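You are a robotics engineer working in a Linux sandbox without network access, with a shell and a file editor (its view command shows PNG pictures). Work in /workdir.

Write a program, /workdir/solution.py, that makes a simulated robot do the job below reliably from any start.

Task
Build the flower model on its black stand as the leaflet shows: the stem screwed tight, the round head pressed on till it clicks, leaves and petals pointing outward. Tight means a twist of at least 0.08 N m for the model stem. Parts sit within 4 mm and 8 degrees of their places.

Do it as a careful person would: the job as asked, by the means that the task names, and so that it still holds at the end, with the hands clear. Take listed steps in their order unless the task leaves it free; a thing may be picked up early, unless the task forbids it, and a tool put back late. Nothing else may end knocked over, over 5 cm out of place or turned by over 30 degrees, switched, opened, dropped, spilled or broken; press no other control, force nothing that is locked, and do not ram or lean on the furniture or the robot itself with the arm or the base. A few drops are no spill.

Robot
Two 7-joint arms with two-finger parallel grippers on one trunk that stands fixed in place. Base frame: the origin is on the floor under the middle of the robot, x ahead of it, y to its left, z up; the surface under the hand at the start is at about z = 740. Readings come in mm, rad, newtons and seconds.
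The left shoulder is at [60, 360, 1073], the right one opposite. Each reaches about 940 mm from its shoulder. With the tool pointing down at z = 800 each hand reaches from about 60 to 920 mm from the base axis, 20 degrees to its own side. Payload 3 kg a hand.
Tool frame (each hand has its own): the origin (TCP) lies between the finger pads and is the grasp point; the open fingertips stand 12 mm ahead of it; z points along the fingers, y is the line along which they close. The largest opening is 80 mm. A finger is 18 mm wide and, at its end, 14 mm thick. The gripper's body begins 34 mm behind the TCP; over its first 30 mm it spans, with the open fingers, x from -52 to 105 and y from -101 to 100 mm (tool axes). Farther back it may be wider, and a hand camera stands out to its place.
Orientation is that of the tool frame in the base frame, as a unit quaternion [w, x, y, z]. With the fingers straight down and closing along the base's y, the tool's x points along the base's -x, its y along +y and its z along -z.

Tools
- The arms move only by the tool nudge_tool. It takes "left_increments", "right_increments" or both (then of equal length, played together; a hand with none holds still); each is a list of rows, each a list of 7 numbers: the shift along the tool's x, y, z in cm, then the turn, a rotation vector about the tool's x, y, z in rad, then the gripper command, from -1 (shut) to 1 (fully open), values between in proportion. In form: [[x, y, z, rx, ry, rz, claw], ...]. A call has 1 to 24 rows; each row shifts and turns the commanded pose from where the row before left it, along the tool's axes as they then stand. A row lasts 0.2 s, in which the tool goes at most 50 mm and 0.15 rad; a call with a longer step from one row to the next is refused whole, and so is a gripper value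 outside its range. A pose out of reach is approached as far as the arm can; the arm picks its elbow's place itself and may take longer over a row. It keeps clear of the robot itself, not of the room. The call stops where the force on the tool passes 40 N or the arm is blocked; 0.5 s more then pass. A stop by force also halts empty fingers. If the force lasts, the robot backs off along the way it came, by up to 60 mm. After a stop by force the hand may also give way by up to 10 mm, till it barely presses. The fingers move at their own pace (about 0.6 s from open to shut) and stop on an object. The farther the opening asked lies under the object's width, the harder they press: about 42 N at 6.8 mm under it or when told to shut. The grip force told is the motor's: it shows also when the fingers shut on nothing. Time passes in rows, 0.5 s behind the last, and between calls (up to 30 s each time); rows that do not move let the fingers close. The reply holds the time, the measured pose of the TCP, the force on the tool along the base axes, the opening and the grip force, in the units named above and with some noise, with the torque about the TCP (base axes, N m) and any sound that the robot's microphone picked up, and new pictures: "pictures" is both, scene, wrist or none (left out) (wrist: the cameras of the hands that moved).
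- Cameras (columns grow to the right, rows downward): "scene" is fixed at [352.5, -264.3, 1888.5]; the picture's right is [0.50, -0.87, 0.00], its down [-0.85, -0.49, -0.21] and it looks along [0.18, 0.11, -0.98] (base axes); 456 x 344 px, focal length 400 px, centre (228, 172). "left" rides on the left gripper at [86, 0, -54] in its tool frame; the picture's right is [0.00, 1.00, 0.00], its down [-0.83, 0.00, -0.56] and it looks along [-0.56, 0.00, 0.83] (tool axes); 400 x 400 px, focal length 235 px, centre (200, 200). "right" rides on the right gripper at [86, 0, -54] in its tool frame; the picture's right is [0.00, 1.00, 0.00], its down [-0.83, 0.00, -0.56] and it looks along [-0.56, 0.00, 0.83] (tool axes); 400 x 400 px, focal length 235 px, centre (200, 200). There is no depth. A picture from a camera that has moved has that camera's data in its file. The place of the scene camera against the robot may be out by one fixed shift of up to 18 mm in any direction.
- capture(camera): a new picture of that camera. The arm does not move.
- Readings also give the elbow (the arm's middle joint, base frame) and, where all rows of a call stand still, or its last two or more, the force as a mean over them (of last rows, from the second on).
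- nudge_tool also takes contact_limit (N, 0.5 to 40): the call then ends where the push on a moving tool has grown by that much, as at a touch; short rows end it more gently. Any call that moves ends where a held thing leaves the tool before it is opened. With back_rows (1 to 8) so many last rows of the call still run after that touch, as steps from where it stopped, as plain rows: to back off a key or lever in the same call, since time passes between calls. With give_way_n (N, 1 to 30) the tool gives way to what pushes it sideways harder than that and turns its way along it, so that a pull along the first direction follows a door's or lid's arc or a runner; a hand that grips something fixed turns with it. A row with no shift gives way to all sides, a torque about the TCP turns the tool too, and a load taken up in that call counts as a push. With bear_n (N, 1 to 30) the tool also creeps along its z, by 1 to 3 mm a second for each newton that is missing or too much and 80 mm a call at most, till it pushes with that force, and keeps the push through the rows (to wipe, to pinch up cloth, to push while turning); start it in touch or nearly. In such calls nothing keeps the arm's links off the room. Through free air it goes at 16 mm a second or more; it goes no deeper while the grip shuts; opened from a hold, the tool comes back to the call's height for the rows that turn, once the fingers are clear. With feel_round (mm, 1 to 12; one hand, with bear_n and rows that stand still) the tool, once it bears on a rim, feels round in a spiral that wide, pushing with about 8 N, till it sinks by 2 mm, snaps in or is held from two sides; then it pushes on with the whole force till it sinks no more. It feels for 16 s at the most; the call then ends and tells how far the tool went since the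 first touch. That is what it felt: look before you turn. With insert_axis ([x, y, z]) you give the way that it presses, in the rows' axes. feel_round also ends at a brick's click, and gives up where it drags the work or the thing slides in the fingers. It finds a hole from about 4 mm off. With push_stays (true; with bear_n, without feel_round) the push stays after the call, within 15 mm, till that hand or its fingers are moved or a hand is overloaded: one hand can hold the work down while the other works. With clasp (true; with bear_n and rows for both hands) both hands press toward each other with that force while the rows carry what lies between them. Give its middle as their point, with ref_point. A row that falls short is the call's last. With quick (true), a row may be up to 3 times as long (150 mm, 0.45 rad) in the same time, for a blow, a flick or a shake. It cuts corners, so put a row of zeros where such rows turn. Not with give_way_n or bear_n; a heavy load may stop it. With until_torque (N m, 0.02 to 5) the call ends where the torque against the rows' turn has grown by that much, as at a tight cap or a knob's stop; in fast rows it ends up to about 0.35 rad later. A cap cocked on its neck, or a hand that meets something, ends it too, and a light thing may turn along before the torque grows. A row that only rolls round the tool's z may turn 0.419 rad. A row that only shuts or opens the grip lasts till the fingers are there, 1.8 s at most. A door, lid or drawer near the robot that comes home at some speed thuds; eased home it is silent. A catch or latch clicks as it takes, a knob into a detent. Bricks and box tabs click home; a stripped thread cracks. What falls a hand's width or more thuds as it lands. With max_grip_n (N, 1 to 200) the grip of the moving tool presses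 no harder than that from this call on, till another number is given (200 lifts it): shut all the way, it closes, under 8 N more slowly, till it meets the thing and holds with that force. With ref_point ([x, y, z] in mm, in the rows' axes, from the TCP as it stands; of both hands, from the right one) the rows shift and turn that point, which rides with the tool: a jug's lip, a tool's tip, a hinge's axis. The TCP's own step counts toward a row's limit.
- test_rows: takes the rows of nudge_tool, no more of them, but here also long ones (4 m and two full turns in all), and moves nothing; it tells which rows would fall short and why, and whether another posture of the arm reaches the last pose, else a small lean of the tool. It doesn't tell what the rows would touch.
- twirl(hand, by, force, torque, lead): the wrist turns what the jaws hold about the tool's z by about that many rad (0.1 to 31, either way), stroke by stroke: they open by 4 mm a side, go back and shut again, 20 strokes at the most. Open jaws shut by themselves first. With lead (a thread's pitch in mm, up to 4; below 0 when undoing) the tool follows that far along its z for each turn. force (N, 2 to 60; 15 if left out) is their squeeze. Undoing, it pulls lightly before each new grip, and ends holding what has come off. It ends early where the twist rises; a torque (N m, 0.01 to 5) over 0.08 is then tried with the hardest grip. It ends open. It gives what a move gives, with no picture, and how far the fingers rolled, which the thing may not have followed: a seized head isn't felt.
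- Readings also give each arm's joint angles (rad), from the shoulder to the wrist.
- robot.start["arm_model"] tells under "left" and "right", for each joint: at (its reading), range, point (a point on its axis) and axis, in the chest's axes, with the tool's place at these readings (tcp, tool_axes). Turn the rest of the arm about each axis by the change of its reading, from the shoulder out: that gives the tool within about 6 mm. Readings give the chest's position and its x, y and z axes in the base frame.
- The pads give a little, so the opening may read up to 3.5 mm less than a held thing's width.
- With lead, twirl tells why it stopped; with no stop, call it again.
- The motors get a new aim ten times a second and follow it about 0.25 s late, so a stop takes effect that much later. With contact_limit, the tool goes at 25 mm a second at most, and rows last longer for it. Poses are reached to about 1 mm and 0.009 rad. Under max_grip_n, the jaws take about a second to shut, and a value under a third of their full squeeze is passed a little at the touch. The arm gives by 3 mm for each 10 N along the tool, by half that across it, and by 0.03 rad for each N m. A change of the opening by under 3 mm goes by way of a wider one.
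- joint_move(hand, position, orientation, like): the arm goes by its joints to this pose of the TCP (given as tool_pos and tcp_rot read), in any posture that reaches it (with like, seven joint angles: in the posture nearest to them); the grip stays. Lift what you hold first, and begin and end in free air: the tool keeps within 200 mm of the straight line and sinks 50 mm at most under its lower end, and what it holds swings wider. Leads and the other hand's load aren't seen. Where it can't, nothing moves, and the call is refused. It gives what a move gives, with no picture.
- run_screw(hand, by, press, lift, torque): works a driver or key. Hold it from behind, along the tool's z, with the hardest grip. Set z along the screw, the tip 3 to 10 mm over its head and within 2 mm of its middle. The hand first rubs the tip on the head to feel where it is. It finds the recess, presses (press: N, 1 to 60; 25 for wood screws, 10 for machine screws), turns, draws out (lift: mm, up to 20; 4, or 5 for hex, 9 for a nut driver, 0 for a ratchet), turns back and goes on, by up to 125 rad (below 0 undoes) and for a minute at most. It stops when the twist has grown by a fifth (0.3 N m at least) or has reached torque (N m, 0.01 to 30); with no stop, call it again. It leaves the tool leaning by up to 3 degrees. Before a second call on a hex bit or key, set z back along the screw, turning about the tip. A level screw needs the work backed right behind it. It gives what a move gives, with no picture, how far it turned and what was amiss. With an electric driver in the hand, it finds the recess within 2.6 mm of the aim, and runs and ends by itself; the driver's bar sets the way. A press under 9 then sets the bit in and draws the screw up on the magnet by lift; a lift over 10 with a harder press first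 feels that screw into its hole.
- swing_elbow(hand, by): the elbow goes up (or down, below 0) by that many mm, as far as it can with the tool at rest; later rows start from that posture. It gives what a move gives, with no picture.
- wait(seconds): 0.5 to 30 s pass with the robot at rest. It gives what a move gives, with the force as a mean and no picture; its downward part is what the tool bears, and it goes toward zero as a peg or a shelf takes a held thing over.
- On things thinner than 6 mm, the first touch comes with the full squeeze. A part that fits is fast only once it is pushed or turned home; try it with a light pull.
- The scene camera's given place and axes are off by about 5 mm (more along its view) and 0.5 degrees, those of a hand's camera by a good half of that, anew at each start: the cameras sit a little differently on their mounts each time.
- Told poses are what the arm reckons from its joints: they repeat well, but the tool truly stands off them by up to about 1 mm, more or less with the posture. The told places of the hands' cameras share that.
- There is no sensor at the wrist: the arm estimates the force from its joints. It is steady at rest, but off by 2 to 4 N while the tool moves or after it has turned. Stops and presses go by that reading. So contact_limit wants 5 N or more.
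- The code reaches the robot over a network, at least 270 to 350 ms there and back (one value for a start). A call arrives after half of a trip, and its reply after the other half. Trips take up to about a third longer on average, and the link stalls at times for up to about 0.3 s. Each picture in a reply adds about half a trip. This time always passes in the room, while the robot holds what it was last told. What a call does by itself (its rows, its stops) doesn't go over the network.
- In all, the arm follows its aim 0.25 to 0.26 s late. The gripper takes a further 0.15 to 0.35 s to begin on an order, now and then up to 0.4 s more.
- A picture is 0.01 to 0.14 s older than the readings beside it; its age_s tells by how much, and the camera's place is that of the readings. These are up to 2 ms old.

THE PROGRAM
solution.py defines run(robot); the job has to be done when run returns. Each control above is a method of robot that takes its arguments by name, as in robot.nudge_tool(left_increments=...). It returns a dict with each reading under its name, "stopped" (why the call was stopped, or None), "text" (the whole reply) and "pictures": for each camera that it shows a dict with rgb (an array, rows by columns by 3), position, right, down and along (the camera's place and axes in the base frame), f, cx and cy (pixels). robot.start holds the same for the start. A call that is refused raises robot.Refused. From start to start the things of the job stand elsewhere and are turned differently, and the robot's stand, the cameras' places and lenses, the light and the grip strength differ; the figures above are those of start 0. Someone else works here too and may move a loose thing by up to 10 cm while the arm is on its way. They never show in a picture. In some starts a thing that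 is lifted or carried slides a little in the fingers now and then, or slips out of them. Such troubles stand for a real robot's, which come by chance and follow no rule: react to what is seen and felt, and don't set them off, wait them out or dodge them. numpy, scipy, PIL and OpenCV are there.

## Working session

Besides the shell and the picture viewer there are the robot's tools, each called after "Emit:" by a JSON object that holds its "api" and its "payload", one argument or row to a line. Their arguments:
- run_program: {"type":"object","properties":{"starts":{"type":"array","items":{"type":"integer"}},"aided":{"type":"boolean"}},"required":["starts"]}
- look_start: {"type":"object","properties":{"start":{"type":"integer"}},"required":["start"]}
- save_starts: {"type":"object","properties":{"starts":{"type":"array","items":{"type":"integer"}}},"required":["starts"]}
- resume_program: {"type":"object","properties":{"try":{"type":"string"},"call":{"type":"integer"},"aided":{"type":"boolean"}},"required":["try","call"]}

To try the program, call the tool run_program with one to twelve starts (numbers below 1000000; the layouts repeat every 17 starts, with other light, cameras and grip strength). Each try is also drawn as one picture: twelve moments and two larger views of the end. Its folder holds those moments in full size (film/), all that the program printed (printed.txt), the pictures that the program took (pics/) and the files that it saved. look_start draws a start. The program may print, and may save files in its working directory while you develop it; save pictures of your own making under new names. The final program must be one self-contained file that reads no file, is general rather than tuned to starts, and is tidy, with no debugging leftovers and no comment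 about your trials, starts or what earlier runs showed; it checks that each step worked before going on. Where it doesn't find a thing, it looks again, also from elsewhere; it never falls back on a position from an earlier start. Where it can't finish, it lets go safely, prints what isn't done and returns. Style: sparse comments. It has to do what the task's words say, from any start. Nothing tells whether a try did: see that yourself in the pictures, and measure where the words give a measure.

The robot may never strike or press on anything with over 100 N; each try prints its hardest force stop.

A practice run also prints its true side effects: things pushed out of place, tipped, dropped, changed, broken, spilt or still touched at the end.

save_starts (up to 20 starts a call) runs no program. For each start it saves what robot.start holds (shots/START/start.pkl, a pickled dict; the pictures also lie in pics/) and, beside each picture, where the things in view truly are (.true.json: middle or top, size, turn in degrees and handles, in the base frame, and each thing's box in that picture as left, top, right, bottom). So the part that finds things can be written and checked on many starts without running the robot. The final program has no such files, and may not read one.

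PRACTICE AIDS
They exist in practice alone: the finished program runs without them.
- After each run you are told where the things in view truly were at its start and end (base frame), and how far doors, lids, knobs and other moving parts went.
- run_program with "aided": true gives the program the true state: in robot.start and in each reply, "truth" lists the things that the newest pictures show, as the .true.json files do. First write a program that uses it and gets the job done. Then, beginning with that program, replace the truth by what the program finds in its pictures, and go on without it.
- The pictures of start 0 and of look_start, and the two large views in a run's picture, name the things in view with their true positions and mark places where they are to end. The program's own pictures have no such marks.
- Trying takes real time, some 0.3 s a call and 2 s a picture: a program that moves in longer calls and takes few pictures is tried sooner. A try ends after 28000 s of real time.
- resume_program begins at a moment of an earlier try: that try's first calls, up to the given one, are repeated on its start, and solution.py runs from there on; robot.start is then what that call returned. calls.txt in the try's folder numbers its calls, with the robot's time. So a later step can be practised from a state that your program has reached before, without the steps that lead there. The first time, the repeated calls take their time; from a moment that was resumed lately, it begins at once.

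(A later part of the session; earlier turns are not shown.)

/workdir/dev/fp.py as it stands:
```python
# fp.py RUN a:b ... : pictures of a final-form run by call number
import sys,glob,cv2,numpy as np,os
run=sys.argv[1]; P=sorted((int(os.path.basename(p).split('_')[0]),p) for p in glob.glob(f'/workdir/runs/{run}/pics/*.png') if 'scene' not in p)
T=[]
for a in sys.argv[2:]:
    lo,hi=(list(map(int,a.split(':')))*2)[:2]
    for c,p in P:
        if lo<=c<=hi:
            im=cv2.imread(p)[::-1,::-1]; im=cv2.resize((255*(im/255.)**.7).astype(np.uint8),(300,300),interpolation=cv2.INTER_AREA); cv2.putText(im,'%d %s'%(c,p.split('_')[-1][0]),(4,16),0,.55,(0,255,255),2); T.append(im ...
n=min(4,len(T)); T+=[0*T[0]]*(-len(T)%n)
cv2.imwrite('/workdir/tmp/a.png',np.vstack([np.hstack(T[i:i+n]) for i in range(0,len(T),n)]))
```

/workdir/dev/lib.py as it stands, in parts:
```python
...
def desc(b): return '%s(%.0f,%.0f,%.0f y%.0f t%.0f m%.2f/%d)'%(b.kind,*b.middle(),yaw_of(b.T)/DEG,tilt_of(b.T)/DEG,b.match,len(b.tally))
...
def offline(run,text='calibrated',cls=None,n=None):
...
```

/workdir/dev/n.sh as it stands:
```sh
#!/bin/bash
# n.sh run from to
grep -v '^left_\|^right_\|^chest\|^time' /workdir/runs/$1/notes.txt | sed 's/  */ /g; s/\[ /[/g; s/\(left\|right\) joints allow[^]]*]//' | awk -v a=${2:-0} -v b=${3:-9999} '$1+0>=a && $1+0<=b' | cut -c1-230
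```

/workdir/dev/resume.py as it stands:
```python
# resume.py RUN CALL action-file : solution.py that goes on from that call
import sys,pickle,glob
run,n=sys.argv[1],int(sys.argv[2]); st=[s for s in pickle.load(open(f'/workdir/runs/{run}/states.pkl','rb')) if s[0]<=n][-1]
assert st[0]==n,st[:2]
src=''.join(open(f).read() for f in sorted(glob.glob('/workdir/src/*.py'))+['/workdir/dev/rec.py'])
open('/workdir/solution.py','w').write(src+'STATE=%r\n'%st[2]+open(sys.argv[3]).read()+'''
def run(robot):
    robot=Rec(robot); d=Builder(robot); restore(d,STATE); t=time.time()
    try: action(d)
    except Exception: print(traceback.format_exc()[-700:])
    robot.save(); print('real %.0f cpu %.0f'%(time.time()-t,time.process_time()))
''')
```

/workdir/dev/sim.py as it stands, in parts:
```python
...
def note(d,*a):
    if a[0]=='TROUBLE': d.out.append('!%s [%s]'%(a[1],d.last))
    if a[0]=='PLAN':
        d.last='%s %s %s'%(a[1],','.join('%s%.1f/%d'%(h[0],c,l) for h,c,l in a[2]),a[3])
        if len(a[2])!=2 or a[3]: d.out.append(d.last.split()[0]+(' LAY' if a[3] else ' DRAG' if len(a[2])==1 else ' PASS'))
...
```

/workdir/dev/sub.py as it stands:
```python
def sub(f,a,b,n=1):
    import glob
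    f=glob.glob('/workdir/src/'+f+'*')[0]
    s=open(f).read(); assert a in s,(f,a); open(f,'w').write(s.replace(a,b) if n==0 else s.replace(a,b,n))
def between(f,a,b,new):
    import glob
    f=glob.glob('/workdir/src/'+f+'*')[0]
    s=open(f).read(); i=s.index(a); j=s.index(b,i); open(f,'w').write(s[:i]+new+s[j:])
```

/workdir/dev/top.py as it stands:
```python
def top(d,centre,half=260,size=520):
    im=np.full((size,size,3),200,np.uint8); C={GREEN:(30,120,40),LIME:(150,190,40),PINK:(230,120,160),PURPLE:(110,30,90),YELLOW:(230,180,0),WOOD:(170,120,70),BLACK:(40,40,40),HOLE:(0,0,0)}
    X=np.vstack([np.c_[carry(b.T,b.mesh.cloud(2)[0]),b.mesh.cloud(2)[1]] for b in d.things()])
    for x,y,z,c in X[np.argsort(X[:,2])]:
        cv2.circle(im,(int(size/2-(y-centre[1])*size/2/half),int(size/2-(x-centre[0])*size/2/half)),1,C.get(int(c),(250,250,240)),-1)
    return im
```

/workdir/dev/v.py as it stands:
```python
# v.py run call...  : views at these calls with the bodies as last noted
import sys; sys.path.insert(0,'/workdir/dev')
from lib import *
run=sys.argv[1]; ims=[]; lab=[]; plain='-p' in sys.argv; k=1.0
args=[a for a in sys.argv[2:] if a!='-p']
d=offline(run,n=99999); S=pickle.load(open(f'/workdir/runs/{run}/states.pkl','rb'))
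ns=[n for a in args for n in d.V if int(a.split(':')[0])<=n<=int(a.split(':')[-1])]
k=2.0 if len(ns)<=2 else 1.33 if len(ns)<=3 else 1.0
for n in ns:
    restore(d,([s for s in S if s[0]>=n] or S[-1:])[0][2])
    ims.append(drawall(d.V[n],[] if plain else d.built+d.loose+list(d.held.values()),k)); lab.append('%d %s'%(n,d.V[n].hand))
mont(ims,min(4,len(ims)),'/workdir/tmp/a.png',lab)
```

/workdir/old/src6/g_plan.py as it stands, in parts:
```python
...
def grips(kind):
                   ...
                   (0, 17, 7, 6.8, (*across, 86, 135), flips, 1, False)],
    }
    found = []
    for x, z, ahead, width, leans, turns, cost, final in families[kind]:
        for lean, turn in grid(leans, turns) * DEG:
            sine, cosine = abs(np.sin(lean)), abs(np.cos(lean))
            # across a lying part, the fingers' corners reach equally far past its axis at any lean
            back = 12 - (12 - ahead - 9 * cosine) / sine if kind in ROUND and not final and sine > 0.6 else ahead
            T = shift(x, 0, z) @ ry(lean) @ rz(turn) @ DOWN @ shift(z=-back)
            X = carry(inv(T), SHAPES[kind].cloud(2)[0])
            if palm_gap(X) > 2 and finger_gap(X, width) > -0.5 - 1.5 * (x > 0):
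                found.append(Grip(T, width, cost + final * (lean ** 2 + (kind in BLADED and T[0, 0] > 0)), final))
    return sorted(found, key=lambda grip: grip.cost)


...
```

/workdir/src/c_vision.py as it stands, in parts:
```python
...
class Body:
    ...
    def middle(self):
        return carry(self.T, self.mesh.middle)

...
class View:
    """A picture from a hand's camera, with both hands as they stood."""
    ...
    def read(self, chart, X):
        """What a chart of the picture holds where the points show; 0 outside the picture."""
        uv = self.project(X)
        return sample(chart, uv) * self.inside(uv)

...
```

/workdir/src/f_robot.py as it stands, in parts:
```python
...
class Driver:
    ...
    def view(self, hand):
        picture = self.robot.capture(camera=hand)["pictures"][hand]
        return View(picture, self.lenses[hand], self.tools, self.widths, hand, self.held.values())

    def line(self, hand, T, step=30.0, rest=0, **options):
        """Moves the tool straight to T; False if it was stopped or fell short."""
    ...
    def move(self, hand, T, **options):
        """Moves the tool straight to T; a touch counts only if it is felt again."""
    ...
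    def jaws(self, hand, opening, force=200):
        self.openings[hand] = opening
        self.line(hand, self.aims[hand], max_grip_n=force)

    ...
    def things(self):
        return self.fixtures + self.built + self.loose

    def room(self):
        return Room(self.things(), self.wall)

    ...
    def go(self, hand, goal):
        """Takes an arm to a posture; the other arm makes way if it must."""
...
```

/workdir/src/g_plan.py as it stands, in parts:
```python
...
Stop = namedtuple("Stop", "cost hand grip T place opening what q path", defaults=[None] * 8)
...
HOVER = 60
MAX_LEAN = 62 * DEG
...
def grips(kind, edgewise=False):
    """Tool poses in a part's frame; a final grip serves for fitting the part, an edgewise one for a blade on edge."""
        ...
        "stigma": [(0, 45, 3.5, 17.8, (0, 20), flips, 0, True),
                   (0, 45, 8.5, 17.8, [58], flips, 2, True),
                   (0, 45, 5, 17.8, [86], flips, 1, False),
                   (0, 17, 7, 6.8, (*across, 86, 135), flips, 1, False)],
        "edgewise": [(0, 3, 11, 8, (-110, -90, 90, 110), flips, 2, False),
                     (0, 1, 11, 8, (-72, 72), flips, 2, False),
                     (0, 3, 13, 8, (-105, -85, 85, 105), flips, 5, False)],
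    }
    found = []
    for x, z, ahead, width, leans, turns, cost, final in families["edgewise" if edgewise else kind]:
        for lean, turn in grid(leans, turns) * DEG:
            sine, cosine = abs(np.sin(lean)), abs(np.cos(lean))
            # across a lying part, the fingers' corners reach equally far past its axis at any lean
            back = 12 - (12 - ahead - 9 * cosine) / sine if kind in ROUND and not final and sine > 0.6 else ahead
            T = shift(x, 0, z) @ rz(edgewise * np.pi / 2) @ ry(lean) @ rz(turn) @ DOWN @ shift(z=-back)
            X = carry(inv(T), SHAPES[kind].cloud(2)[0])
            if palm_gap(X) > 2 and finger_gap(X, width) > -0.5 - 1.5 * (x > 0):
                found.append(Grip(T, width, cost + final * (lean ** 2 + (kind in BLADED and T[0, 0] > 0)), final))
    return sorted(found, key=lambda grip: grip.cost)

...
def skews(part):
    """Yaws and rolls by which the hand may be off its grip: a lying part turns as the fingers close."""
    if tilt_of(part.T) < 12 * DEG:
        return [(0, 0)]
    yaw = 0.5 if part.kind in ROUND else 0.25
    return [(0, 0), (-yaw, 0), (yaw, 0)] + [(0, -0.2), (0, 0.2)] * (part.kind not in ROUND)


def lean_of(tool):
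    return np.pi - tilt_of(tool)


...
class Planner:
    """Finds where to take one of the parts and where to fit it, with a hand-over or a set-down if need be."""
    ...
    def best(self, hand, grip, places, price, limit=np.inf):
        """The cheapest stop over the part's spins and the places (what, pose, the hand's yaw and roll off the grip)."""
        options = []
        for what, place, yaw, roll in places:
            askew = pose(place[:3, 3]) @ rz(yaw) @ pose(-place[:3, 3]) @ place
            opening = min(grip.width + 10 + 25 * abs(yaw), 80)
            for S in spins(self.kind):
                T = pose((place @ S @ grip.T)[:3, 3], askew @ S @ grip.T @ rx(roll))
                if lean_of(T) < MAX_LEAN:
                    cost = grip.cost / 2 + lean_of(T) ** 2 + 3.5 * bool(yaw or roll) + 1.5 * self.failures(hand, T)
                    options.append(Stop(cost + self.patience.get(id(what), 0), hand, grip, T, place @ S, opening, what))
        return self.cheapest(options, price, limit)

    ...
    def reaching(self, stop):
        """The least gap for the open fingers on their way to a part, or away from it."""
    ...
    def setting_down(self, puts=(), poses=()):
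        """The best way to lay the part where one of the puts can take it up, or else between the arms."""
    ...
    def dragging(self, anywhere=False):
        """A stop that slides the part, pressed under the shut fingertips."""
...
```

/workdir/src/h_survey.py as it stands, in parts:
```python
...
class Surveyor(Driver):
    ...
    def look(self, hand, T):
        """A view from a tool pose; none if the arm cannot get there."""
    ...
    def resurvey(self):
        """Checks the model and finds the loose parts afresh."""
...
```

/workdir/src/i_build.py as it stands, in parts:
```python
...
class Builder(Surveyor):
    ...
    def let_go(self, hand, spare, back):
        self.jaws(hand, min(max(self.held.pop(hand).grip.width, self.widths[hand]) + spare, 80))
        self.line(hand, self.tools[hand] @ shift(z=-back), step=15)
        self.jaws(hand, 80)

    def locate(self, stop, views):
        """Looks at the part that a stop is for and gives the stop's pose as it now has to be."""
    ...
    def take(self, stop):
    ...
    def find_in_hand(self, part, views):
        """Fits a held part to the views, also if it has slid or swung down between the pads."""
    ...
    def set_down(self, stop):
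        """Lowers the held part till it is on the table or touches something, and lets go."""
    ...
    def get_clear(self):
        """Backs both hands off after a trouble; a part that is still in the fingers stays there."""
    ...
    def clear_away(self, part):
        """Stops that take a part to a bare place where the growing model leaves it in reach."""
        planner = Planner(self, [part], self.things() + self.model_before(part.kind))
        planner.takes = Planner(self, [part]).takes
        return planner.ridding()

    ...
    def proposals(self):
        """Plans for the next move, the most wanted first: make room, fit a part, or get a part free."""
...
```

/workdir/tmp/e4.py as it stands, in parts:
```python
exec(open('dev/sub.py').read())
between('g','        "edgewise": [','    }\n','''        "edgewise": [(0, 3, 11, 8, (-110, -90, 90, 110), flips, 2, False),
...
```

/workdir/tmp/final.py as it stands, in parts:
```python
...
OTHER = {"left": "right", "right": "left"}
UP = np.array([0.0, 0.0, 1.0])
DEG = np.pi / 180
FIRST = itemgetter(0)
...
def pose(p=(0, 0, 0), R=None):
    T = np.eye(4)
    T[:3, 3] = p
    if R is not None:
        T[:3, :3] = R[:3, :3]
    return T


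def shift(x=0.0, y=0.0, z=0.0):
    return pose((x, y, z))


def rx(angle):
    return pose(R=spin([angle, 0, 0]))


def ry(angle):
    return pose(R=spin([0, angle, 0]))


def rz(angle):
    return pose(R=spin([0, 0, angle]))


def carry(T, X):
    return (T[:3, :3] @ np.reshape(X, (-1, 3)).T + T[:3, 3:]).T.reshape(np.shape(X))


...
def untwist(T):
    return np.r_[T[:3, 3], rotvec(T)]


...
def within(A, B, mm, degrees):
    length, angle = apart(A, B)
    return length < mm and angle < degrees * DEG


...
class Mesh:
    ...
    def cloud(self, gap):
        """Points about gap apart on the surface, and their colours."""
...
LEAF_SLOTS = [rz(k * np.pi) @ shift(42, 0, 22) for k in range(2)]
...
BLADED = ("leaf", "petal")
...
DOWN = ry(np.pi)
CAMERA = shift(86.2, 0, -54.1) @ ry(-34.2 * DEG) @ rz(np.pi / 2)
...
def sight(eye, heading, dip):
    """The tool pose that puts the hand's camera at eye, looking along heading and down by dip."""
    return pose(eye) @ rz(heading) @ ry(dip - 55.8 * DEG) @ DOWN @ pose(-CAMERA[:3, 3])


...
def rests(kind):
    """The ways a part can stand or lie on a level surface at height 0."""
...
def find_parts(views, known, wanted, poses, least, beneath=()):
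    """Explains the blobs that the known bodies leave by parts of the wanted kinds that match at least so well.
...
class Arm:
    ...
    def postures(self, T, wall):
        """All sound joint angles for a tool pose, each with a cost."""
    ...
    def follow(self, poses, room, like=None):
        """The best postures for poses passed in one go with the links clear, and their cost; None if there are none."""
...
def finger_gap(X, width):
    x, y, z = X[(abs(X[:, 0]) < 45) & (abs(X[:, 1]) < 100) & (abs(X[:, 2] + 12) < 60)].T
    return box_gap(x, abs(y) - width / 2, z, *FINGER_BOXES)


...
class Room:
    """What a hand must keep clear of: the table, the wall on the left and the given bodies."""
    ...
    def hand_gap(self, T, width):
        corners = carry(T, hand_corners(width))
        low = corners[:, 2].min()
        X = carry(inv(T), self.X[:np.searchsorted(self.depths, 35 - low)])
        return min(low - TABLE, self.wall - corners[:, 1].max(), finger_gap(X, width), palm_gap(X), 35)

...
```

```bash
cd /workdir && dev/n.sh 023_start137 | head -4 | cut -c1-150; cat > tmp/act.py <<'EOF'
def adopt(d):
    st=d.built[0]
    for s in LEAF_SLOTS:
        for b in list(d.loose):
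            if b.kind=='leaf' and within(b.T,st.T@s,8,12):
                d.loose.remove(b); b.base,b.seat=st,s; d.built.append(b)
def action(self):
    adopt(self); part=next(b for b in self.loose if b.kind=='leaf')
    stop,=Planner(self,[part]).dragging()
    hand, slide = stop.hand, stop.path[2] @ inv(stop.T)
    print('slide',slide[:3,3],'lean',lean_of(stop.T)/DEG,'tool in part',(inv(part.T)@stop.T)[:3])
    self.jaws(hand, 0); self.go(hand, stop.q); T = self.locate(stop, [])
    o=OTHER[hand]; m=part.middle(); self.look(o,sight(m-260*(rz(1.3)@ry(.45))[:3,0],1.3,.5))
    self.move(hand, T @ shift(z=-8), step=10, contact_limit=14)
    def rep(t):
        print(t,self.tools[hand][:3,3]-T[:3,3],self.reply[hand+'_ft_force'],(self.reply['stopped'] or '')[:60]); self.view(hand); self.view(o)
    rep('above'); note(self,'above')
    self.line(hand, shift(z=-3) @ T, step=1.5, contact_limit=7); rep('down')
    for i in range(3):
        self.line(hand, pose(slide[:3,3]/3) @ self.aims[hand], step=6, rest=2); rep('slid')
    self.move(hand, self.aims[hand] @ shift(z=-HOVER), step=10); rep('up')
EOF
n=$(dev/n.sh 023_start137 | grep calibrated | cut -d' ' -f1); echo $n; python dev/resume.py 023_start137 $n tmp/act.py; sed -n "$((n+105)),$((n+109))p" runs/023_start137/calls.txt
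```

```text
23 259s first
41 335s calibrated 
41 335s TROUBLE can only concatenate list (not "NoneType") to list Traceback (most recent call last):
 File "solution.py", line 2093, in build
41
146 330.7 s joint_move
147 331.0 s capture
148 335.2 s joint_move
149 342.1 s wait
150 343.2 s nudge_tool
```

Emit:
{"api": "resume_program", "payload": {
  "try": "023_start137",
  "call": 148
}}

```text
start 137: the program ran to its end; ended at 335 s after 0 calls; force stops 0; side effects: none; picture: runs/024_start137/film.png
truly, at the start (base frame, mm): model stand middle [577.0, -83.0, 757.0], turned -68.0 degrees; model leaf middle [803.0, 341.0, 743.0], turned -110.0 degrees; model leaf middle [750.0, 215.0, 771.0], turned 0.0 degrees; sepal ring middle [764.0, -289.0, 765.0], turned 28.0 degrees; seed pod middle [708.0, -180.0, 760.0], turned 118.0 degrees; model petal middle [476.0, 395.0, 744.0], turned 19.0 degrees; model petal middle [623.0, 245.0, 780.0], turned 0.0 degrees; model petal middle [733.0, 27.0, 744.0], turned -103.0 degrees; model petal middle [477.0, 130.0, 744.0], turned 26.0 degrees; model petal middle [825.0, -12.0, 744.0], turned 101.0 degrees; model stamen middle [587.0, -277.0, 787.0], turned -83.0 degrees; model stamen middle [592.0, -320.0, 787.0], turned -83.0 degrees; model stamen middle [598.0, -364.0, 787.0], turned -83.0 degrees; model stamen middle [604.0, -408.0, 787.0], turned -83.0 degrees; model stamen middle [609.0, -451.0, 787.0], turned -83.0 degrees; model stigma middle [486.0, -327.0, 748.0], turned 38.0 degrees
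truly, at the end (base frame, mm): model stand middle [577.0, -83.0, 757.0], turned -68.0 degrees; model leaf middle [765.0, 188.0, 745.0], turned -76.0 degrees; model leaf middle [543.0, 3.0, 777.0], turned 112.0 degrees; sepal ring middle [764.0, -289.0, 765.0], turned 28.0 degrees; seed pod middle [708.0, -180.0, 760.0], turned 118.0 degrees; model petal middle [623.0, 245.0, 780.0], turned 0.0 degrees; model petal middle [733.0, 27.0, 744.0], turned -103.0 degrees; model petal middle [477.0, 130.0, 744.0], turned 26.0 degrees; model petal middle [379.0, 8.0, 744.0], turned 60.0 degrees; model stamen middle [587.0, -277.0, 787.0], turned -83.0 degrees; model stamen middle [592.0, -320.0, 787.0], turned -83.0 degrees; model stamen middle [598.0, -364.0, 787.0], turned -83.0 degrees; model stamen middle [604.0, -408.0, 787.0], turned -83.0 degrees; model stamen middle [609.0, -451.0, 787.0], turned -83.0 degrees; model stigma middle [486.0, -327.0, 748.0], turned 38.0 degrees; model stem middle [637.0, -592.0, 750.0], turned 170.0 degrees
Traceback (most recent call last):
  File "solution.py", line 2184, in run
    try: action(d)
         ~~~~~~^^^
  File "solution.py", line 2168, in action
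    stop,=Planner(self,[part]).dragging()
    ^^^^^
TypeError: cannot unpack non-iterable NoneType object

real 1 cpu 1
```

```bash
cd /workdir && cat dev/top.py; cat > tmp/t2.py <<'EOF'
exec(open('/workdir/dev/lib.py').read()); exec(open('/workdir/tmp/act.py').read())
d=offline('023_start137',cls=Builder); adopt(d); part=next(b for b in d.loose if b.kind=='leaf')
print([desc(b) for b in d.fixtures],desc(part))
p=Planner(d,[part]); s=p.dragging(True)[0]; print((s.path[2]@inv(s.T))[:3,3],lean_of(s.T)/DEG,(inv(part.T)@s.T)[:3])
# the leaf's place before each drag
T=part.T
for c in (145,148,188,191,231,235,279,321,365,409,451,495,538,540):
    f=f'/workdir/runs/022_start137/pics/{c:03d}_left'
    if not os.path.exists(f+'.png'): continue
    j=json.load(open(f+'.json')); j['rgb']=cv2.imread(f+'.png')[...,::-1].copy()
    C=pose(j['position'],np.array([j['right'],j['down'],j['along']]).T); tool=C@inv(CAMERA)
    v=View(j,d.lenses['left'],{'left':tool,'right':d.tools['right']},{'left':0,'right':80},'left')
    if tool[2,3]<880:
        B=find_parts([v],d.fixtures+d.built,{'leaf':1},rests,0.5); print(c,tool[:3,3].round(),[desc(b) for b in B if b.middle()[1]>80])
EOF
export OMP_NUM_THREADS=1 OPENBLAS_NUM_THREADS=1; python tmp/t2.py
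```

```text
def top(d,centre,half=260,size=520):
    im=np.full((size,size,3),200,np.uint8); C={GREEN:(30,120,40),LIME:(150,190,40),PINK:(230,120,160),PURPLE:(110,30,90),YELLOW:(230,180,0),WOOD:(170,120,70),BLACK:(40,40,40),HOLE:(0,0,0)}
    X=np.vstack([np.c_[carry(b.T,b.mesh.cloud(2)[0]),b.mesh.cloud(2)[1]] for b in d.things()])
    for x,y,z,c in X[np.argsort(X[:,2])]:
        cv2.circle(im,(int(size/2-(y-centre[1])*size/2/half),int(size/2-(x-centre[0])*size/2/half)),1,C.get(int(c),(250,250,240)),-1)
    return im
['leaflet(966,-161,872 y1 t0 m0.00/0)', 'rack(639,211,748 y0 t0 m0.00/0)', 'board(676,-377,748 y7 t0 m0.00/0)'] leaf(765,189,744 y-76 t49 m0.00/0)
[21.47 45.15  0.  ] 0.0 [[-0.84  0.38  0.38 36.51]
 [ 0.05  0.76 -0.65 32.6 ]
 [-0.53 -0.53 -0.66 47.15]]
409 [767. 237. 851.] ['leaf(765,240,742 y-79 t49 m0.97/1)']
```

```bash
cd /workdir && cat > tmp/t2.py <<'EOF'
exec(open('/workdir/dev/lib.py').read()); exec(open('/workdir/tmp/act.py').read()); exec(open('/workdir/dev/top.py').read())
d=offline('023_start137',cls=Builder); adopt(d); part=next(b for b in d.loose if b.kind=='leaf')
for c in range(140,545):
    f=f'/workdir/runs/022_start137/pics/{c:03d}_left'
    if not os.path.exists(f+'.png'): continue
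    j=json.load(open(f+'.json')); j['rgb']=cv2.imread(f+'.png')[...,::-1].copy()
    C=pose(j['position'],np.array([j['right'],j['down'],j['along']]).T); tool=C@inv(CAMERA)
    v=View(j,d.lenses['left'],{'left':tool,'right':d.tools['right']},{'left':0,'right':80},'left')
    if tool[2,3]<870:
        B=find_parts([v],d.fixtures+d.built,{'leaf':1},rests,0.5); print(c,tool[:3,3].round(),tool[:3,2],[desc(b) for b in B if b.middle()[1]>80])
p=Planner(d,[part]); rows=[]
for g in p.grips:
  for yaw,roll in skews(part):
    place=part.T; askew = pose(place[:3, 3]) @ rz(yaw) @ pose(-place[:3, 3]) @ place
    T = pose((place @ g.T)[:3, 3], askew @ g.T @ rx(roll)); op=min(g.width + 10 + 25 * abs(yaw), 80)
    if lean_of(T)<MAX_LEAN:
        s=Stop(0,'left',g,T,place,op,part)
        rows.append((round(lean_of(T)/DEG),g.T[:3,3].round().tolist(),yaw,roll,T[:3,2].round(2).tolist(),len(d.arms['left'].postures(T,d.wall)[0]),round(p.reaching(s),1),round(Room([],d.wall).hand_gap(T,op),1)))
for r in sorted(rows)[:200]:
    if r[5] or r[6]>0: print(*r)
cv2.imwrite('tmp/a.png',top(d,(700,150),330)[...,::-1])
EOF
export OMP_NUM_THREADS=1 OPENBLAS_NUM_THREADS=1; python tmp/t2.py | awk 'NR<=12 || NR%4==0' | head -60
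```

```text
177 [769. 185. 851.] [ 0.  0. -1.] ['leaf(765,187,743 y-76 t49 m0.93/1)']
184 [790. 228. 853.] [-0.  0. -1.] ['leaf(765,198,743 y-76 t49 m0.83/1)']
223 [768. 196. 851.] [ 0. -0. -1.] ['leaf(766,199,742 y-76 t49 m0.95/1)']
230 [790. 241. 852.] [ 0.01 -0.01 -1.  ] ['leaf(765,209,743 y-77 t49 m0.92/1)']
271 [767. 206. 851.] [ 0. -0. -1.] ['leaf(764,209,742 y-77 t49 m0.93/1)']
277 [790. 249. 852.] [-0.01  0.   -1.  ] ['leaf(765,221,742 y-78 t49 m0.87/1)']
318 [768. 218. 851.] [-0. -0. -1.] ['leaf(766,222,742 y-78 t49 m0.95/1)']
324 [790. 264. 853.] [ 0.   -0.01 -1.  ] ['leaf(764,228,742 y-79 t49 m0.93/1)']
362 [767. 226. 850.] [-0. -0. -1.] []
368 [791. 269. 853.] [-0.01 -0.   -1.  ] ['leaf(764,240,743 y-79 t49 m0.79/1)']
409 [767. 237. 851.] [ 0. -0. -1.] ['leaf(765,240,742 y-79 t49 m0.97/1)']
415 [765. 357. 853.] [-0.   -0.01 -1.  ] ['leaf(762,249,743 y-79 t49 m0.92/1)']
505 [789. 307. 852.] [ 0.01 -0.01 -1.  ] ['leaf(762,280,742 y-81 t49 m0.89/1)']
29 [-2.0, -0.0, 27.0] 0 -0.2 [0.49, -0.06, -0.87] 40 -29.8 4.9
31 [-2.0, -0.0, 27.0] 0 -0.2 [0.46, -0.23, -0.86] 48 -29.9 3.8
31 [-1.0, -0.0, 27.0] 0 -0.2 [0.5, 0.11, -0.86] 36 -29.9 3.8
34 [-3.0, -0.0, 26.0] 0 -0.2 [0.41, -0.39, -0.83] 19 -23.8 2.5
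34 [-1.0, -0.0, 27.0] 0 -0.2 [0.49, 0.28, -0.83] 25 -20.2 2.6
39 [0.0, -0.0, 22.0] 0 -0.2 [0.46, 0.44, -0.77] 13 -12.0 -6.1
41 [-2.0, -0.0, 22.0] -0.25 0 [0.61, -0.24, -0.76] 51 -30.0 -13.6
41 [-2.0, -0.0, 22.0] 0.25 0 [0.65, 0.08, -0.76] 83 -30.0 -13.6
41 [-2.0, -0.0, 27.0] 0 0 [0.65, -0.08, -0.76] 38 -29.8 -10.4
42 [-2.0, 0.0, 22.0] -0.25 0 [0.54, -0.4, -0.75] 7 -16.6 -16.6
42 [-2.0, -0.0, 22.0] 0.25 0 [0.66, -0.09, -0.75] 29 -29.9 -16.6
42 [-2.0, -0.0, 27.0] 0 0 [0.62, -0.25, -0.75] 39 -29.9 -13.3
42 [-1.0, -0.0, 22.0] -0.25 0 [0.66, -0.07, -0.75] 39 -30.0 -16.5
42 [-1.0, -0.0, 22.0] 0.25 0 [0.62, 0.25, -0.75] 46 -18.5 -16.5
42 [-1.0, -0.0, 27.0] 0 0 [0.66, 0.09, -0.75] 66 -29.9 -13.2
45 [-3.0, 0.0, 21.0] -0.25 0 [0.45, -0.54, -0.71] 6 -20.3 -20.3
45 [-3.0, -0.0, 21.0] 0.25 0 [0.65, -0.26, -0.71] 23 -30.0 -20.3
45 [-3.0, 0.0, 26.0] 0 0 [0.57, -0.41, -0.71] 7 -23.8 -17.0
45 [-1.0, -0.0, 22.0] -0.25 0 [0.7, 0.1, -0.71] 39 -29.9 -20.2
45 [-1.0, -0.0, 22.0] 0.25 0 [0.56, 0.42, -0.71] 20 -20.6 -20.2
45 [-1.0, -0.0, 27.0] 0 0 [0.65, 0.27, -0.71] 57 -20.2 -16.9
46 [-3.0, -0.0, 18.0] 0 -0.2 [0.26, -0.67, -0.7] 6 -15.7 -13.9
46 [1.0, -0.0, 27.0] 0 -0.2 [0.41, 0.58, -0.7] 12 -14.7 -9.2
49 [-3.0, 0.0, 26.0] 0 0 [0.5, -0.56, -0.66] 5 -21.4 -21.4
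49 [0.0, -0.0, 22.0] 0 0 [0.62, 0.43, -0.66] 21 -24.6 -24.6
49 [0.0, -0.0, 28.0] -0.25 0 [0.71, 0.26, -0.66] 71 -26.8 -21.3
49 [0.0, -0.0, 28.0] 0.25 0 [0.5, 0.57, -0.66] 20 -21.3 -21.3
54 [1.0, -0.0, 22.0] -0.25 0 [0.7, 0.42, -0.58] 9 -30.3 -30.3
54 [1.0, -0.0, 22.0] 0.25 0 [0.41, 0.7, -0.58] 17 -30.3 -30.3
54 [1.0, -0.0, 27.0] 0 0 [0.57, 0.58, -0.58] 18 -27.0 -27.0
55 [-3.0, 0.0, 18.0] -0.25 0 [0.23, -0.78, -0.58] 4 -31.8 -31.8
55 [-3.0, -0.0, 18.0] 0.25 0 [0.58, -0.57, -0.58] 4 -31.8 -31.8
55 [-1.0, -0.0, 27.0] 0 0.2 [0.79, 0.24, -0.57] 17 -34.8 -34.8
59 [0.0, -0.0, 28.0] 0 0.2 [0.76, 0.4, -0.51] 7 -38.6 -38.6
61 [1.0, 0.0, 27.0] 0 0 [0.51, 0.71, -0.49] 12 -34.3 -34.3
```

View /workdir/tmp/a.png

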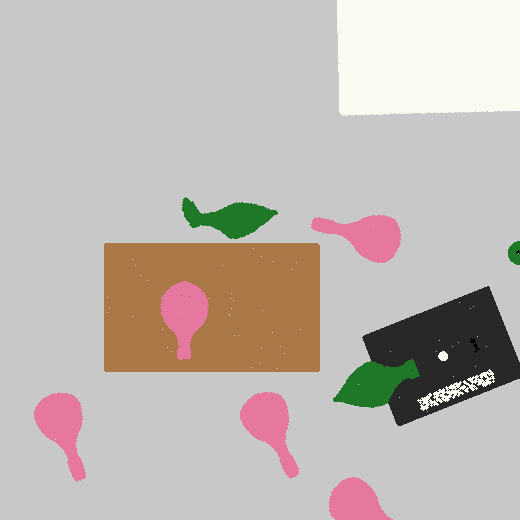

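```bash
cd /workdir && cp old/src6/g_plan.py src/g_plan.py && cat > tmp/e3.py <<'EOF'
exec(open('dev/sub.py').read())
sub('g','''    }
    found = []
    for x, z, ahead, width, leans, turns, cost, final in families[kind]:
''','''    }
    edgewise = [(0, 3, 11, 8, (-110, -90, 90, 110), flips, 20, False),
                (0, 1, 11, 8, (-72, 72), flips, 20, False),
                (0, 3, 13, 8, (-105, -85, 85, 105), flips, 23, False)] * (kind in BLADED)
    found = []
    for family in families[kind] + edgewise:
        x, z, ahead, width, leans, turns, cost, final = family
        spot = shift(x, 0, z) @ rz(np.pi / 2 * (family in edgewise))
''')
sub('g','''            T = shift(x, 0, z) @ ry(lean) @ rz(turn) @ DOWN @ shift(z=-back)
''','''            T = spot @ ry(lean) @ rz(turn) @ DOWN @ shift(z=-back)
''')
EOF
python tmp/e3.py; python - <<'EOF'
s=open('/workdir/tmp/act.py').read(); open('/workdir/tmp/adopt.py','w').write(s[:s.index('def action')])
EOF
cat tmp/adopt.py > tmp/act.py; cat >> tmp/act.py <<'EOF'
def action(self):
    global skews
    adopt(self); part=next(b for b in self.loose if b.kind=='leaf')
    skews=lambda p:[(0,-0.6)]
    p=Planner(self,[part]); print(len(p.takes))
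    g=next(g for g in grips('leaf') if abs(g.T[2,3]-27)<1 and abs(g.T[0,3]+1.75)<.1 and g.T[0,0]>0)
    best=None
    for g in [g for g in grips('leaf') if abs(g.T[2,3]-27)<1 and abs(g.T[0,3]+1.75)<.1]:
      for roll in (-.6,.6):
        T=pose(carry(part.T,np.array([-1.75,0,22.]))+5*UP,part.T@g.T@rx(roll))
        if lean_of(T)<.4:
            path=[T@shift(z=-HOVER),T,shift(z=22)@T,shift(z=50)@T]; f=self.arms['left'].follow(path,p.room)
            print(lean_of(T),f and f[1],finger_gap(carry(inv(T)@part.T,part.mesh.cloud(2)[0]),44))
            if f and (not best or f[1]<best.cost): best=Stop(f[1],'left',g,T,part.T,44,part,f[0][0],path)
    j=self.jaws
    def jaws(*a): j(*a); print('w',self.widths['left']); self.view('left')
    self.jaws=jaws
    self.take(best); self.find_in_hand(self.held['left'],[self.view('left')])
EOF
cat > tmp/t3.py <<'EOF'
exec(open('/workdir/dev/lib.py').read()); exec(open('/workdir/tmp/act.py').read())
d=offline('023_start137',cls=Builder); adopt(d); part=next(b for b in d.loose if b.kind=='leaf')
s=next(filter(None,d.proposals())); print([(x.hand[0],round(float(x.cost),1),round(lean_of(x.T)/DEG),x.grip.width,round(x.grip.T[2,3]),x.place[2,:3]) for x in s])
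d.take=lambda s:print(s.cost)
try: action(d)
except KeyError: pass
EOF
export OMP_NUM_THREADS=1 OPENBLAS_NUM_THREADS=1; python tmp/t3.py; python dev/resume.py 023_start137 41 tmp/act.py
```

```text
Traceback (most recent call last):
  File "/workdir/tmp/t3.py", line 3, in <module>
    s=next(filter(None,d.proposals())); print([(x.hand[0],round(float(x.cost),1),round(lean_of(x.T)/DEG),x.grip.width,round(x.grip.T[2,3]),x.place[2,:3]) for x in s])
                                                                                                         ^^^^^^^^^^^^
AttributeError: 'NoneType' object has no attribute 'width'
```

```bash
cd /workdir && sed -i '3d' tmp/t3.py; export OMP_NUM_THREADS=1 OPENBLAS_NUM_THREADS=1; python tmp/t3.py; python dev/resume.py 023_start137 41 tmp/act.py
```

```text
0
0.11128804215932364 0.012094617745892553 4.646970246714872
0.11128804215932364 0.11930468342864854 4.646970246714872
0.012094617745892553
```

Emit:
{"api": "resume_program", "payload": {
  "try": "023_start137",
  "call": 148
}}

```text
start 137: the program ran to its end; ended at 345 s after 5 calls; force stops 0; side effects: flower petal1 is still touched; flower petal1 does not stay where it was left; picture: runs/025_start137/film.png
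truly, at the start (base frame, mm): model stand middle [577.0, -83.0, 757.0], turned -68.0 degrees; model leaf middle [803.0, 341.0, 743.0], turned -110.0 degrees; model leaf middle [750.0, 215.0, 771.0], turned 0.0 degrees; sepal ring middle [764.0, -289.0, 765.0], turned 28.0 degrees; seed pod middle [708.0, -180.0, 760.0], turned 118.0 degrees; model petal middle [476.0, 395.0, 744.0], turned 19.0 degrees; model petal middle [623.0, 245.0, 780.0], turned 0.0 degrees; model petal middle [733.0, 27.0, 744.0], turned -103.0 degrees; model petal middle [477.0, 130.0, 744.0], turned 26.0 degrees; model petal middle [825.0, -12.0, 744.0], turned 101.0 degrees; model stamen middle [587.0, -277.0, 787.0], turned -83.0 degrees; model stamen middle [592.0, -320.0, 787.0], turned -83.0 degrees; model stamen middle [598.0, -364.0, 787.0], turned -83.0 degrees; model stamen middle [604.0, -408.0, 787.0], turned -83.0 degrees; model stamen middle [609.0, -451.0, 787.0], turned -83.0 degrees; model stigma middle [486.0, -327.0, 748.0], turned 38.0 degrees
truly, at the end (base frame, mm): model stand middle [577.0, -83.0, 757.0], turned -68.0 degrees; model leaf middle [765.0, 188.0, 745.0], turned -76.0 degrees; model leaf middle [543.0, 3.0, 777.0], turned 112.0 degrees; sepal ring middle [764.0, -289.0, 765.0], turned 28.0 degrees; seed pod middle [708.0, -180.0, 760.0], turned 118.0 degrees; model petal middle [625.0, 244.0, 774.0], turned 0.0 degrees; model petal middle [733.0, 27.0, 744.0], turned -103.0 degrees; model petal middle [477.0, 130.0, 744.0], turned 26.0 degrees; model petal middle [379.0, 8.0, 744.0], turned 60.0 degrees; model stamen middle [587.0, -277.0, 787.0], turned -83.0 degrees; model stamen middle [592.0, -320.0, 787.0], turned -83.0 degrees; model stamen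 middle [598.0, -364.0, 787.0], turned -83.0 degrees; model stamen middle [604.0, -408.0, 787.0], turned -83.0 degrees; model stamen middle [609.0, -451.0, 787.0], turned -83.0 degrees; model stigma middle [486.0, -327.0, 748.0], turned 38.0 degrees; model stem middle [637.0, -592.0, 750.0], turned 170.0 degrees
0
0.11128804215932364 0.012094617745892553 4.646970246714872
0.11128804215932364 0.11930468342864854 4.646970246714872
Traceback (most recent call last):
  File "solution.py", line 2183, in run
    try: action(d)
         ~~~~~~^^^
  File "solution.py", line 2179, in action
    self.take(best); self.find_in_hand(self.held['left'],[self.view('left')])
    ~~~~~~~~~^^^^^^
  File "solution.py", line 1689, in take
    self.move(hand, T @ shift(z=-back), step=10, contact_limit=14)
    ~~~~~~~~~^^^^^^^^^^^^^^^^^^^^^^^^^^^^^^^^^^^^^^^^^^^^^^^^^^^^^
  File "solution.py", line 1036, in move
    raise Trouble(f"the {hand} hand did not arrive: {self.reply['stopped'] or 'out of reach'}")
<run_path>.Trouble: the left hand did not arrive: out of reach

real 13 cpu 1
```

```bash
cd /workdir && cat runs/025_start137/notes.txt | cut -c1-200; python dev/fp.py 025_start137 1:999
```

```text
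2 339s look 0.78 1.00 140 164 [-2.62  0.19  0.87 -0.13  0.33  0.04]
4 342s look 0.57 1.00 162 200 [ 0.04  0.08 -0.55  0.15  0.2   0.16]
```

View /workdir/tmp/a.png

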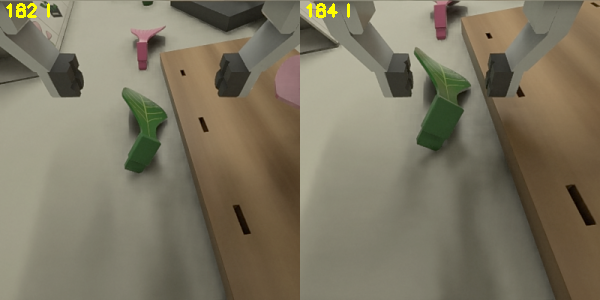

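```bash
cd /workdir && python - <<'EOF'
s=open('tmp/act.py').read()
s=s.replace("    skews=lambda p:[(0,-0.6)]\n","""    pet=max((b for b in self.loose if b.kind=='petal'),key=lambda b:b.middle()[2]); a,b=self.clear_away(pet); self.take(a); self.set_down(b); note(self,'cleared')
""").replace("            if f and (not best","            if p.room.hand_gap(T,44)>1 and f and (not best")
open('tmp/act.py','w').write(s)
EOF
python dev/resume.py 023_start137 41 tmp/act.py
```

```text
(no output)
```

Emit:
{"api": "resume_program", "payload": {
  "try": "023_start137",
  "call": 148
}}

```text
start 137: the program ran to its end; ended at 374 s after 20 calls; force stops 0; side effects: none; picture: runs/026_start137/film.png
truly, at the start (base frame, mm): model stand middle [577.0, -83.0, 757.0], turned -68.0 degrees; model leaf middle [803.0, 341.0, 743.0], turned -110.0 degrees; model leaf middle [750.0, 215.0, 771.0], turned 0.0 degrees; sepal ring middle [764.0, -289.0, 765.0], turned 28.0 degrees; seed pod middle [708.0, -180.0, 760.0], turned 118.0 degrees; model petal middle [476.0, 395.0, 744.0], turned 19.0 degrees; model petal middle [623.0, 245.0, 780.0], turned 0.0 degrees; model petal middle [733.0, 27.0, 744.0], turned -103.0 degrees; model petal middle [477.0, 130.0, 744.0], turned 26.0 degrees; model petal middle [825.0, -12.0, 744.0], turned 101.0 degrees; model stamen middle [587.0, -277.0, 787.0], turned -83.0 degrees; model stamen middle [592.0, -320.0, 787.0], turned -83.0 degrees; model stamen middle [598.0, -364.0, 787.0], turned -83.0 degrees; model stamen middle [604.0, -408.0, 787.0], turned -83.0 degrees; model stamen middle [609.0, -451.0, 787.0], turned -83.0 degrees; model stigma middle [486.0, -327.0, 748.0], turned 38.0 degrees
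truly, at the end (base frame, mm): model stand middle [577.0, -83.0, 757.0], turned -68.0 degrees; model leaf middle [765.0, 188.0, 745.0], turned -76.0 degrees; model leaf middle [543.0, 3.0, 777.0], turned 112.0 degrees; sepal ring middle [764.0, -289.0, 765.0], turned 28.0 degrees; seed pod middle [708.0, -180.0, 760.0], turned 118.0 degrees; model petal middle [380.0, -214.0, 744.0], turned -60.0 degrees; model petal middle [733.0, 27.0, 744.0], turned -103.0 degrees; model stamen middle [587.0, -277.0, 787.0], turned -83.0 degrees; model stamen middle [592.0, -320.0, 787.0], turned -83.0 degrees; model stamen middle [598.0, -364.0, 787.0], turned -83.0 degrees; model stamen middle [604.0, -408.0, 787.0], turned -83.0 degrees; model stamen middle [609.0, -451.0, 787.0], turned -83.0 degrees; model stigma middle [486.0, -327.0, 748.0], turned 38.0 degrees; model stem middle [637.0, -592.0, 750.0], turned 170.0 degrees; flower head middle [819.0, -476.0, 769.0], turned -136.0 degrees; stamen board middle [675.0, -376.0, 754.0], turned -83.0 degrees
0
0.11128804215932364 0.012094617745892553 4.646970246714872
0.11128804215932364 0.11930468342864854 4.646970246714872
Traceback (most recent call last):
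  File "solution.py", line 2183, in run
    try: action(d)
         ~~~~~~^^^
  File "solution.py", line 2179, in action
    self.take(best); self.find_in_hand(self.held['left'],[self.view('left')])
    ~~~~~~~~~^^^^^^
  File "solution.py", line 1683, in take
    hand, part, views = stop.hand, stop.what, []
                        ^^^^^^^^^
AttributeError: 'NoneType' object has no attribute 'hand'

real 49 cpu 5
```

```bash
cd /workdir && cat runs/026_start137/notes.txt | cut -c1-200; python dev/v.py 026_start137 22:99
```

```text
2 341s look 0.96 0.96 157 179 [-0.99 -0.52  0.82 -0.09  0.17 -0.14]
4 344s look 0.95 0.95 205 214 [ 1.48 -0.08 -1.55  0.22 -0.15  0.1 ]
13 361s slid 0.98 0.97 [-2.02  0.25  1.46 -0.04 -0.82 -0.26]
13 361s in hand 0.98 123 [-2.16  0.25  0.26 -0.02  1.48 -0.23]
20 373s laid 0.97
20 373s clearedTraceback (most recent call last):
  File "/workdir/dev/v.py", line 12, in <module>
    mont(ims,min(4,len(ims)),'/workdir/tmp/a.png',lab)
    ~~~~^^^^^^^^^^^^^^^^^^^^^^^^^^^^^^^^^^^^^^^^^^^^^^
  File "/workdir/dev/u.py", line 22, in mont
    h=max(i.shape[0] for i in ims);w=max(i.shape[1] for i in ims)
ValueError: max() iterable argument is empty
```

View /workdir/tmp/a.png

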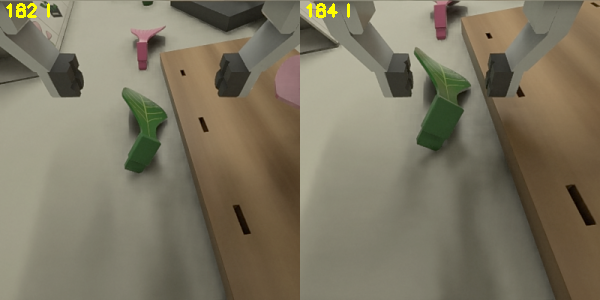

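```bash
cd /workdir && cat > tmp/t3.py <<'EOF'
exec(open('/workdir/dev/lib.py').read())
d=offline('026_start137',cls=Builder,text='cleared'); part=next(b for b in d.loose if b.kind=='leaf')
for r in (.2,.3,.4,.5,.6,.7):
    skews=lambda p:[(0,-r),(0,r)]
    print(r,[(round(float(x.cost),1),round(lean_of(x.T)/DEG),x.grip.width,round(x.grip.T[2,3])) for x in sorted(Planner(d,[part]).takes,key=FIRST)[:5]])
EOF
export OMP_NUM_THREADS=1 OPENBLAS_NUM_THREADS=1; python tmp/t3.py; cat > tmp/act.py <<'EOF'
def action(self):
    global skews
    j=self.jaws
    def jaws(h,o,*a):
        j(h,o,*a)
        if not o: print('w',self.widths[h],end=' '); self.view(h)
    self.jaws=jaws
    for r in (.6,.45,.6,.45,.7):
        try:
            part=next(b for b in self.loose if b.kind=='leaf'); skews=lambda p:[(0,-r),(0,r)] if abs(p.T[2,1])>.3 else [(0,0)]
            s=min(Planner(self,[part]).takes,key=FIRST); h=s.hand; print('\nroll',r,part.T[2,:3],round(lean_of(s.T)/DEG),s.grip.T[:3,3])
            self.take(s); b=self.held[h]; self.find_in_hand(b,[self.view(h)]); print(b.match,untwist(b.T@s.grip.T)*[1,1,1,57,57,57])
            p=Planner(self,[b]); R=rests('leaf')[3]; st=p.setting_down(poses=[shift(z=22)@R])[1][-1]
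            self.go(h,st.q); self.move(h,st.T,step=10); self.let_go(h,25,HOVER)
            self.loose+=find_parts([self.view(h)],self.things(),{'leaf':1},rests,.6)[:1]
        except Trouble as e:
            print(e); self.get_clear(); self.resurvey()
EOF
python dev/resume.py 026_start137 20 tmp/act.py; tail -1 runs/026_start137/calls.txt
```

```text
0.2 []
0.3 [(5.4, 24, 20, 27), (6.1, 24, 20, 27), (6.1, 25, 20, 27), (7.4, 25, 20, 27), (7.6, 25, 20, 27)]
0.4 []
0.5 []
0.6 []
0.7 []
168 373.4 s capture
```

```bash
cd /workdir && python - <<'EOF'
exec(open('dev/sub.py').read())
sub('g','opening = min(grip.width + 10 + 25 * abs(yaw), 80)','opening = min(grip.width + 10 + 25 * max(abs(yaw), abs(roll) - 0.25), 80)')
EOF
export OMP_NUM_THREADS=1 OPENBLAS_NUM_THREADS=1; python tmp/t3.py; sed -i 's/for r in (.6,.45,.6,.45,.7)/for r in (.3,.45,.6,.45,.6,.7)/' tmp/act.py; python dev/resume.py 026_start137 20 tmp/act.py
```

```text
0.2 []
0.3 [(6.2, 24, 20, 27), (6.3, 25, 20, 27), (6.9, 24, 20, 27), (7.6, 25, 20, 27), (7.6, 25, 20, 27)]
0.4 [(5.0, 20, 20, 22), (5.1, 24, 20, 22), (5.2, 18, 20, 22), (5.8, 18, 20, 22), (6.1, 20, 20, 22)]
0.5 []
0.6 [(16.7, 27, 8, 4), (16.8, 27, 8, 4)]
0.7 []
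```

Emit:
{"api": "resume_program", "payload": {
  "try": "026_start137",
  "call": 168
}}

```text
start 137: the program ran to its end; ended at 456 s after 50 calls; force stops 0; side effects: none; picture: runs/027_start137/film.png
truly, at the start (base frame, mm): model stand middle [577.0, -83.0, 757.0], turned -68.0 degrees; model leaf middle [803.0, 341.0, 743.0], turned -110.0 degrees; model leaf middle [750.0, 215.0, 771.0], turned 0.0 degrees; sepal ring middle [764.0, -289.0, 765.0], turned 28.0 degrees; seed pod middle [708.0, -180.0, 760.0], turned 118.0 degrees; model petal middle [476.0, 395.0, 744.0], turned 19.0 degrees; model petal middle [623.0, 245.0, 780.0], turned 0.0 degrees; model petal middle [733.0, 27.0, 744.0], turned -103.0 degrees; model petal middle [477.0, 130.0, 744.0], turned 26.0 degrees; model petal middle [825.0, -12.0, 744.0], turned 101.0 degrees; model stamen middle [587.0, -277.0, 787.0], turned -83.0 degrees; model stamen middle [592.0, -320.0, 787.0], turned -83.0 degrees; model stamen middle [598.0, -364.0, 787.0], turned -83.0 degrees; model stamen middle [604.0, -408.0, 787.0], turned -83.0 degrees; model stamen middle [609.0, -451.0, 787.0], turned -83.0 degrees; model stigma middle [486.0, -327.0, 748.0], turned 38.0 degrees
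truly, at the end (base frame, mm): model stand middle [577.0, -83.0, 757.0], turned -68.0 degrees; model leaf middle [765.0, 188.0, 745.0], turned -76.0 degrees; model leaf middle [543.0, 3.0, 777.0], turned 112.0 degrees; sepal ring middle [764.0, -289.0, 765.0], turned 28.0 degrees; seed pod middle [708.0, -180.0, 760.0], turned 118.0 degrees; model petal middle [476.0, 395.0, 744.0], turned 19.0 degrees; model petal middle [380.0, -214.0, 744.0], turned -60.0 degrees; model petal middle [733.0, 27.0, 744.0], turned -103.0 degrees; model petal middle [477.0, 130.0, 744.0], turned 26.0 degrees; model petal middle [379.0, 8.0, 744.0], turned 60.0 degrees; model stamen middle [587.0, -277.0, 787.0], turned -83.0 degrees; model stamen middle [592.0, -320.0, 787.0], turned -83.0 degrees; model stamen middle [598.0, -364.0, 787.0], turned -83.0 degrees; model stamen middle [604.0, -408.0, 787.0], turned -83.0 degrees; model stamen middle [609.0, -451.0, 787.0], turned -83.0 degrees; model stigma middle [486.0, -327.0, 748.0], turned 38.0 degrees

roll 0.3 [-0.38  0.65  0.66] 24 [-1.75  0.   27.03]
the left hand did not arrive: stopped in row 2 (left hand): the force on the tool changed by as much as was asked; the commanded pose now lies on the row's line, as far along as the tool got
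Traceback (most recent call last):
  File "solution.py", line 2176, in run
    try: action(d)
         ~~~~~~^^^
  File "solution.py", line 2166, in action
    s=min(Planner(self,[part]).takes,key=FIRST); h=s.hand; print('\nroll',r,part.T[2,:3],round(lean_of(s.T)/DEG),s.grip.T[:3,3])
ValueError: min() iterable argument is empty

real 96 cpu 5
```

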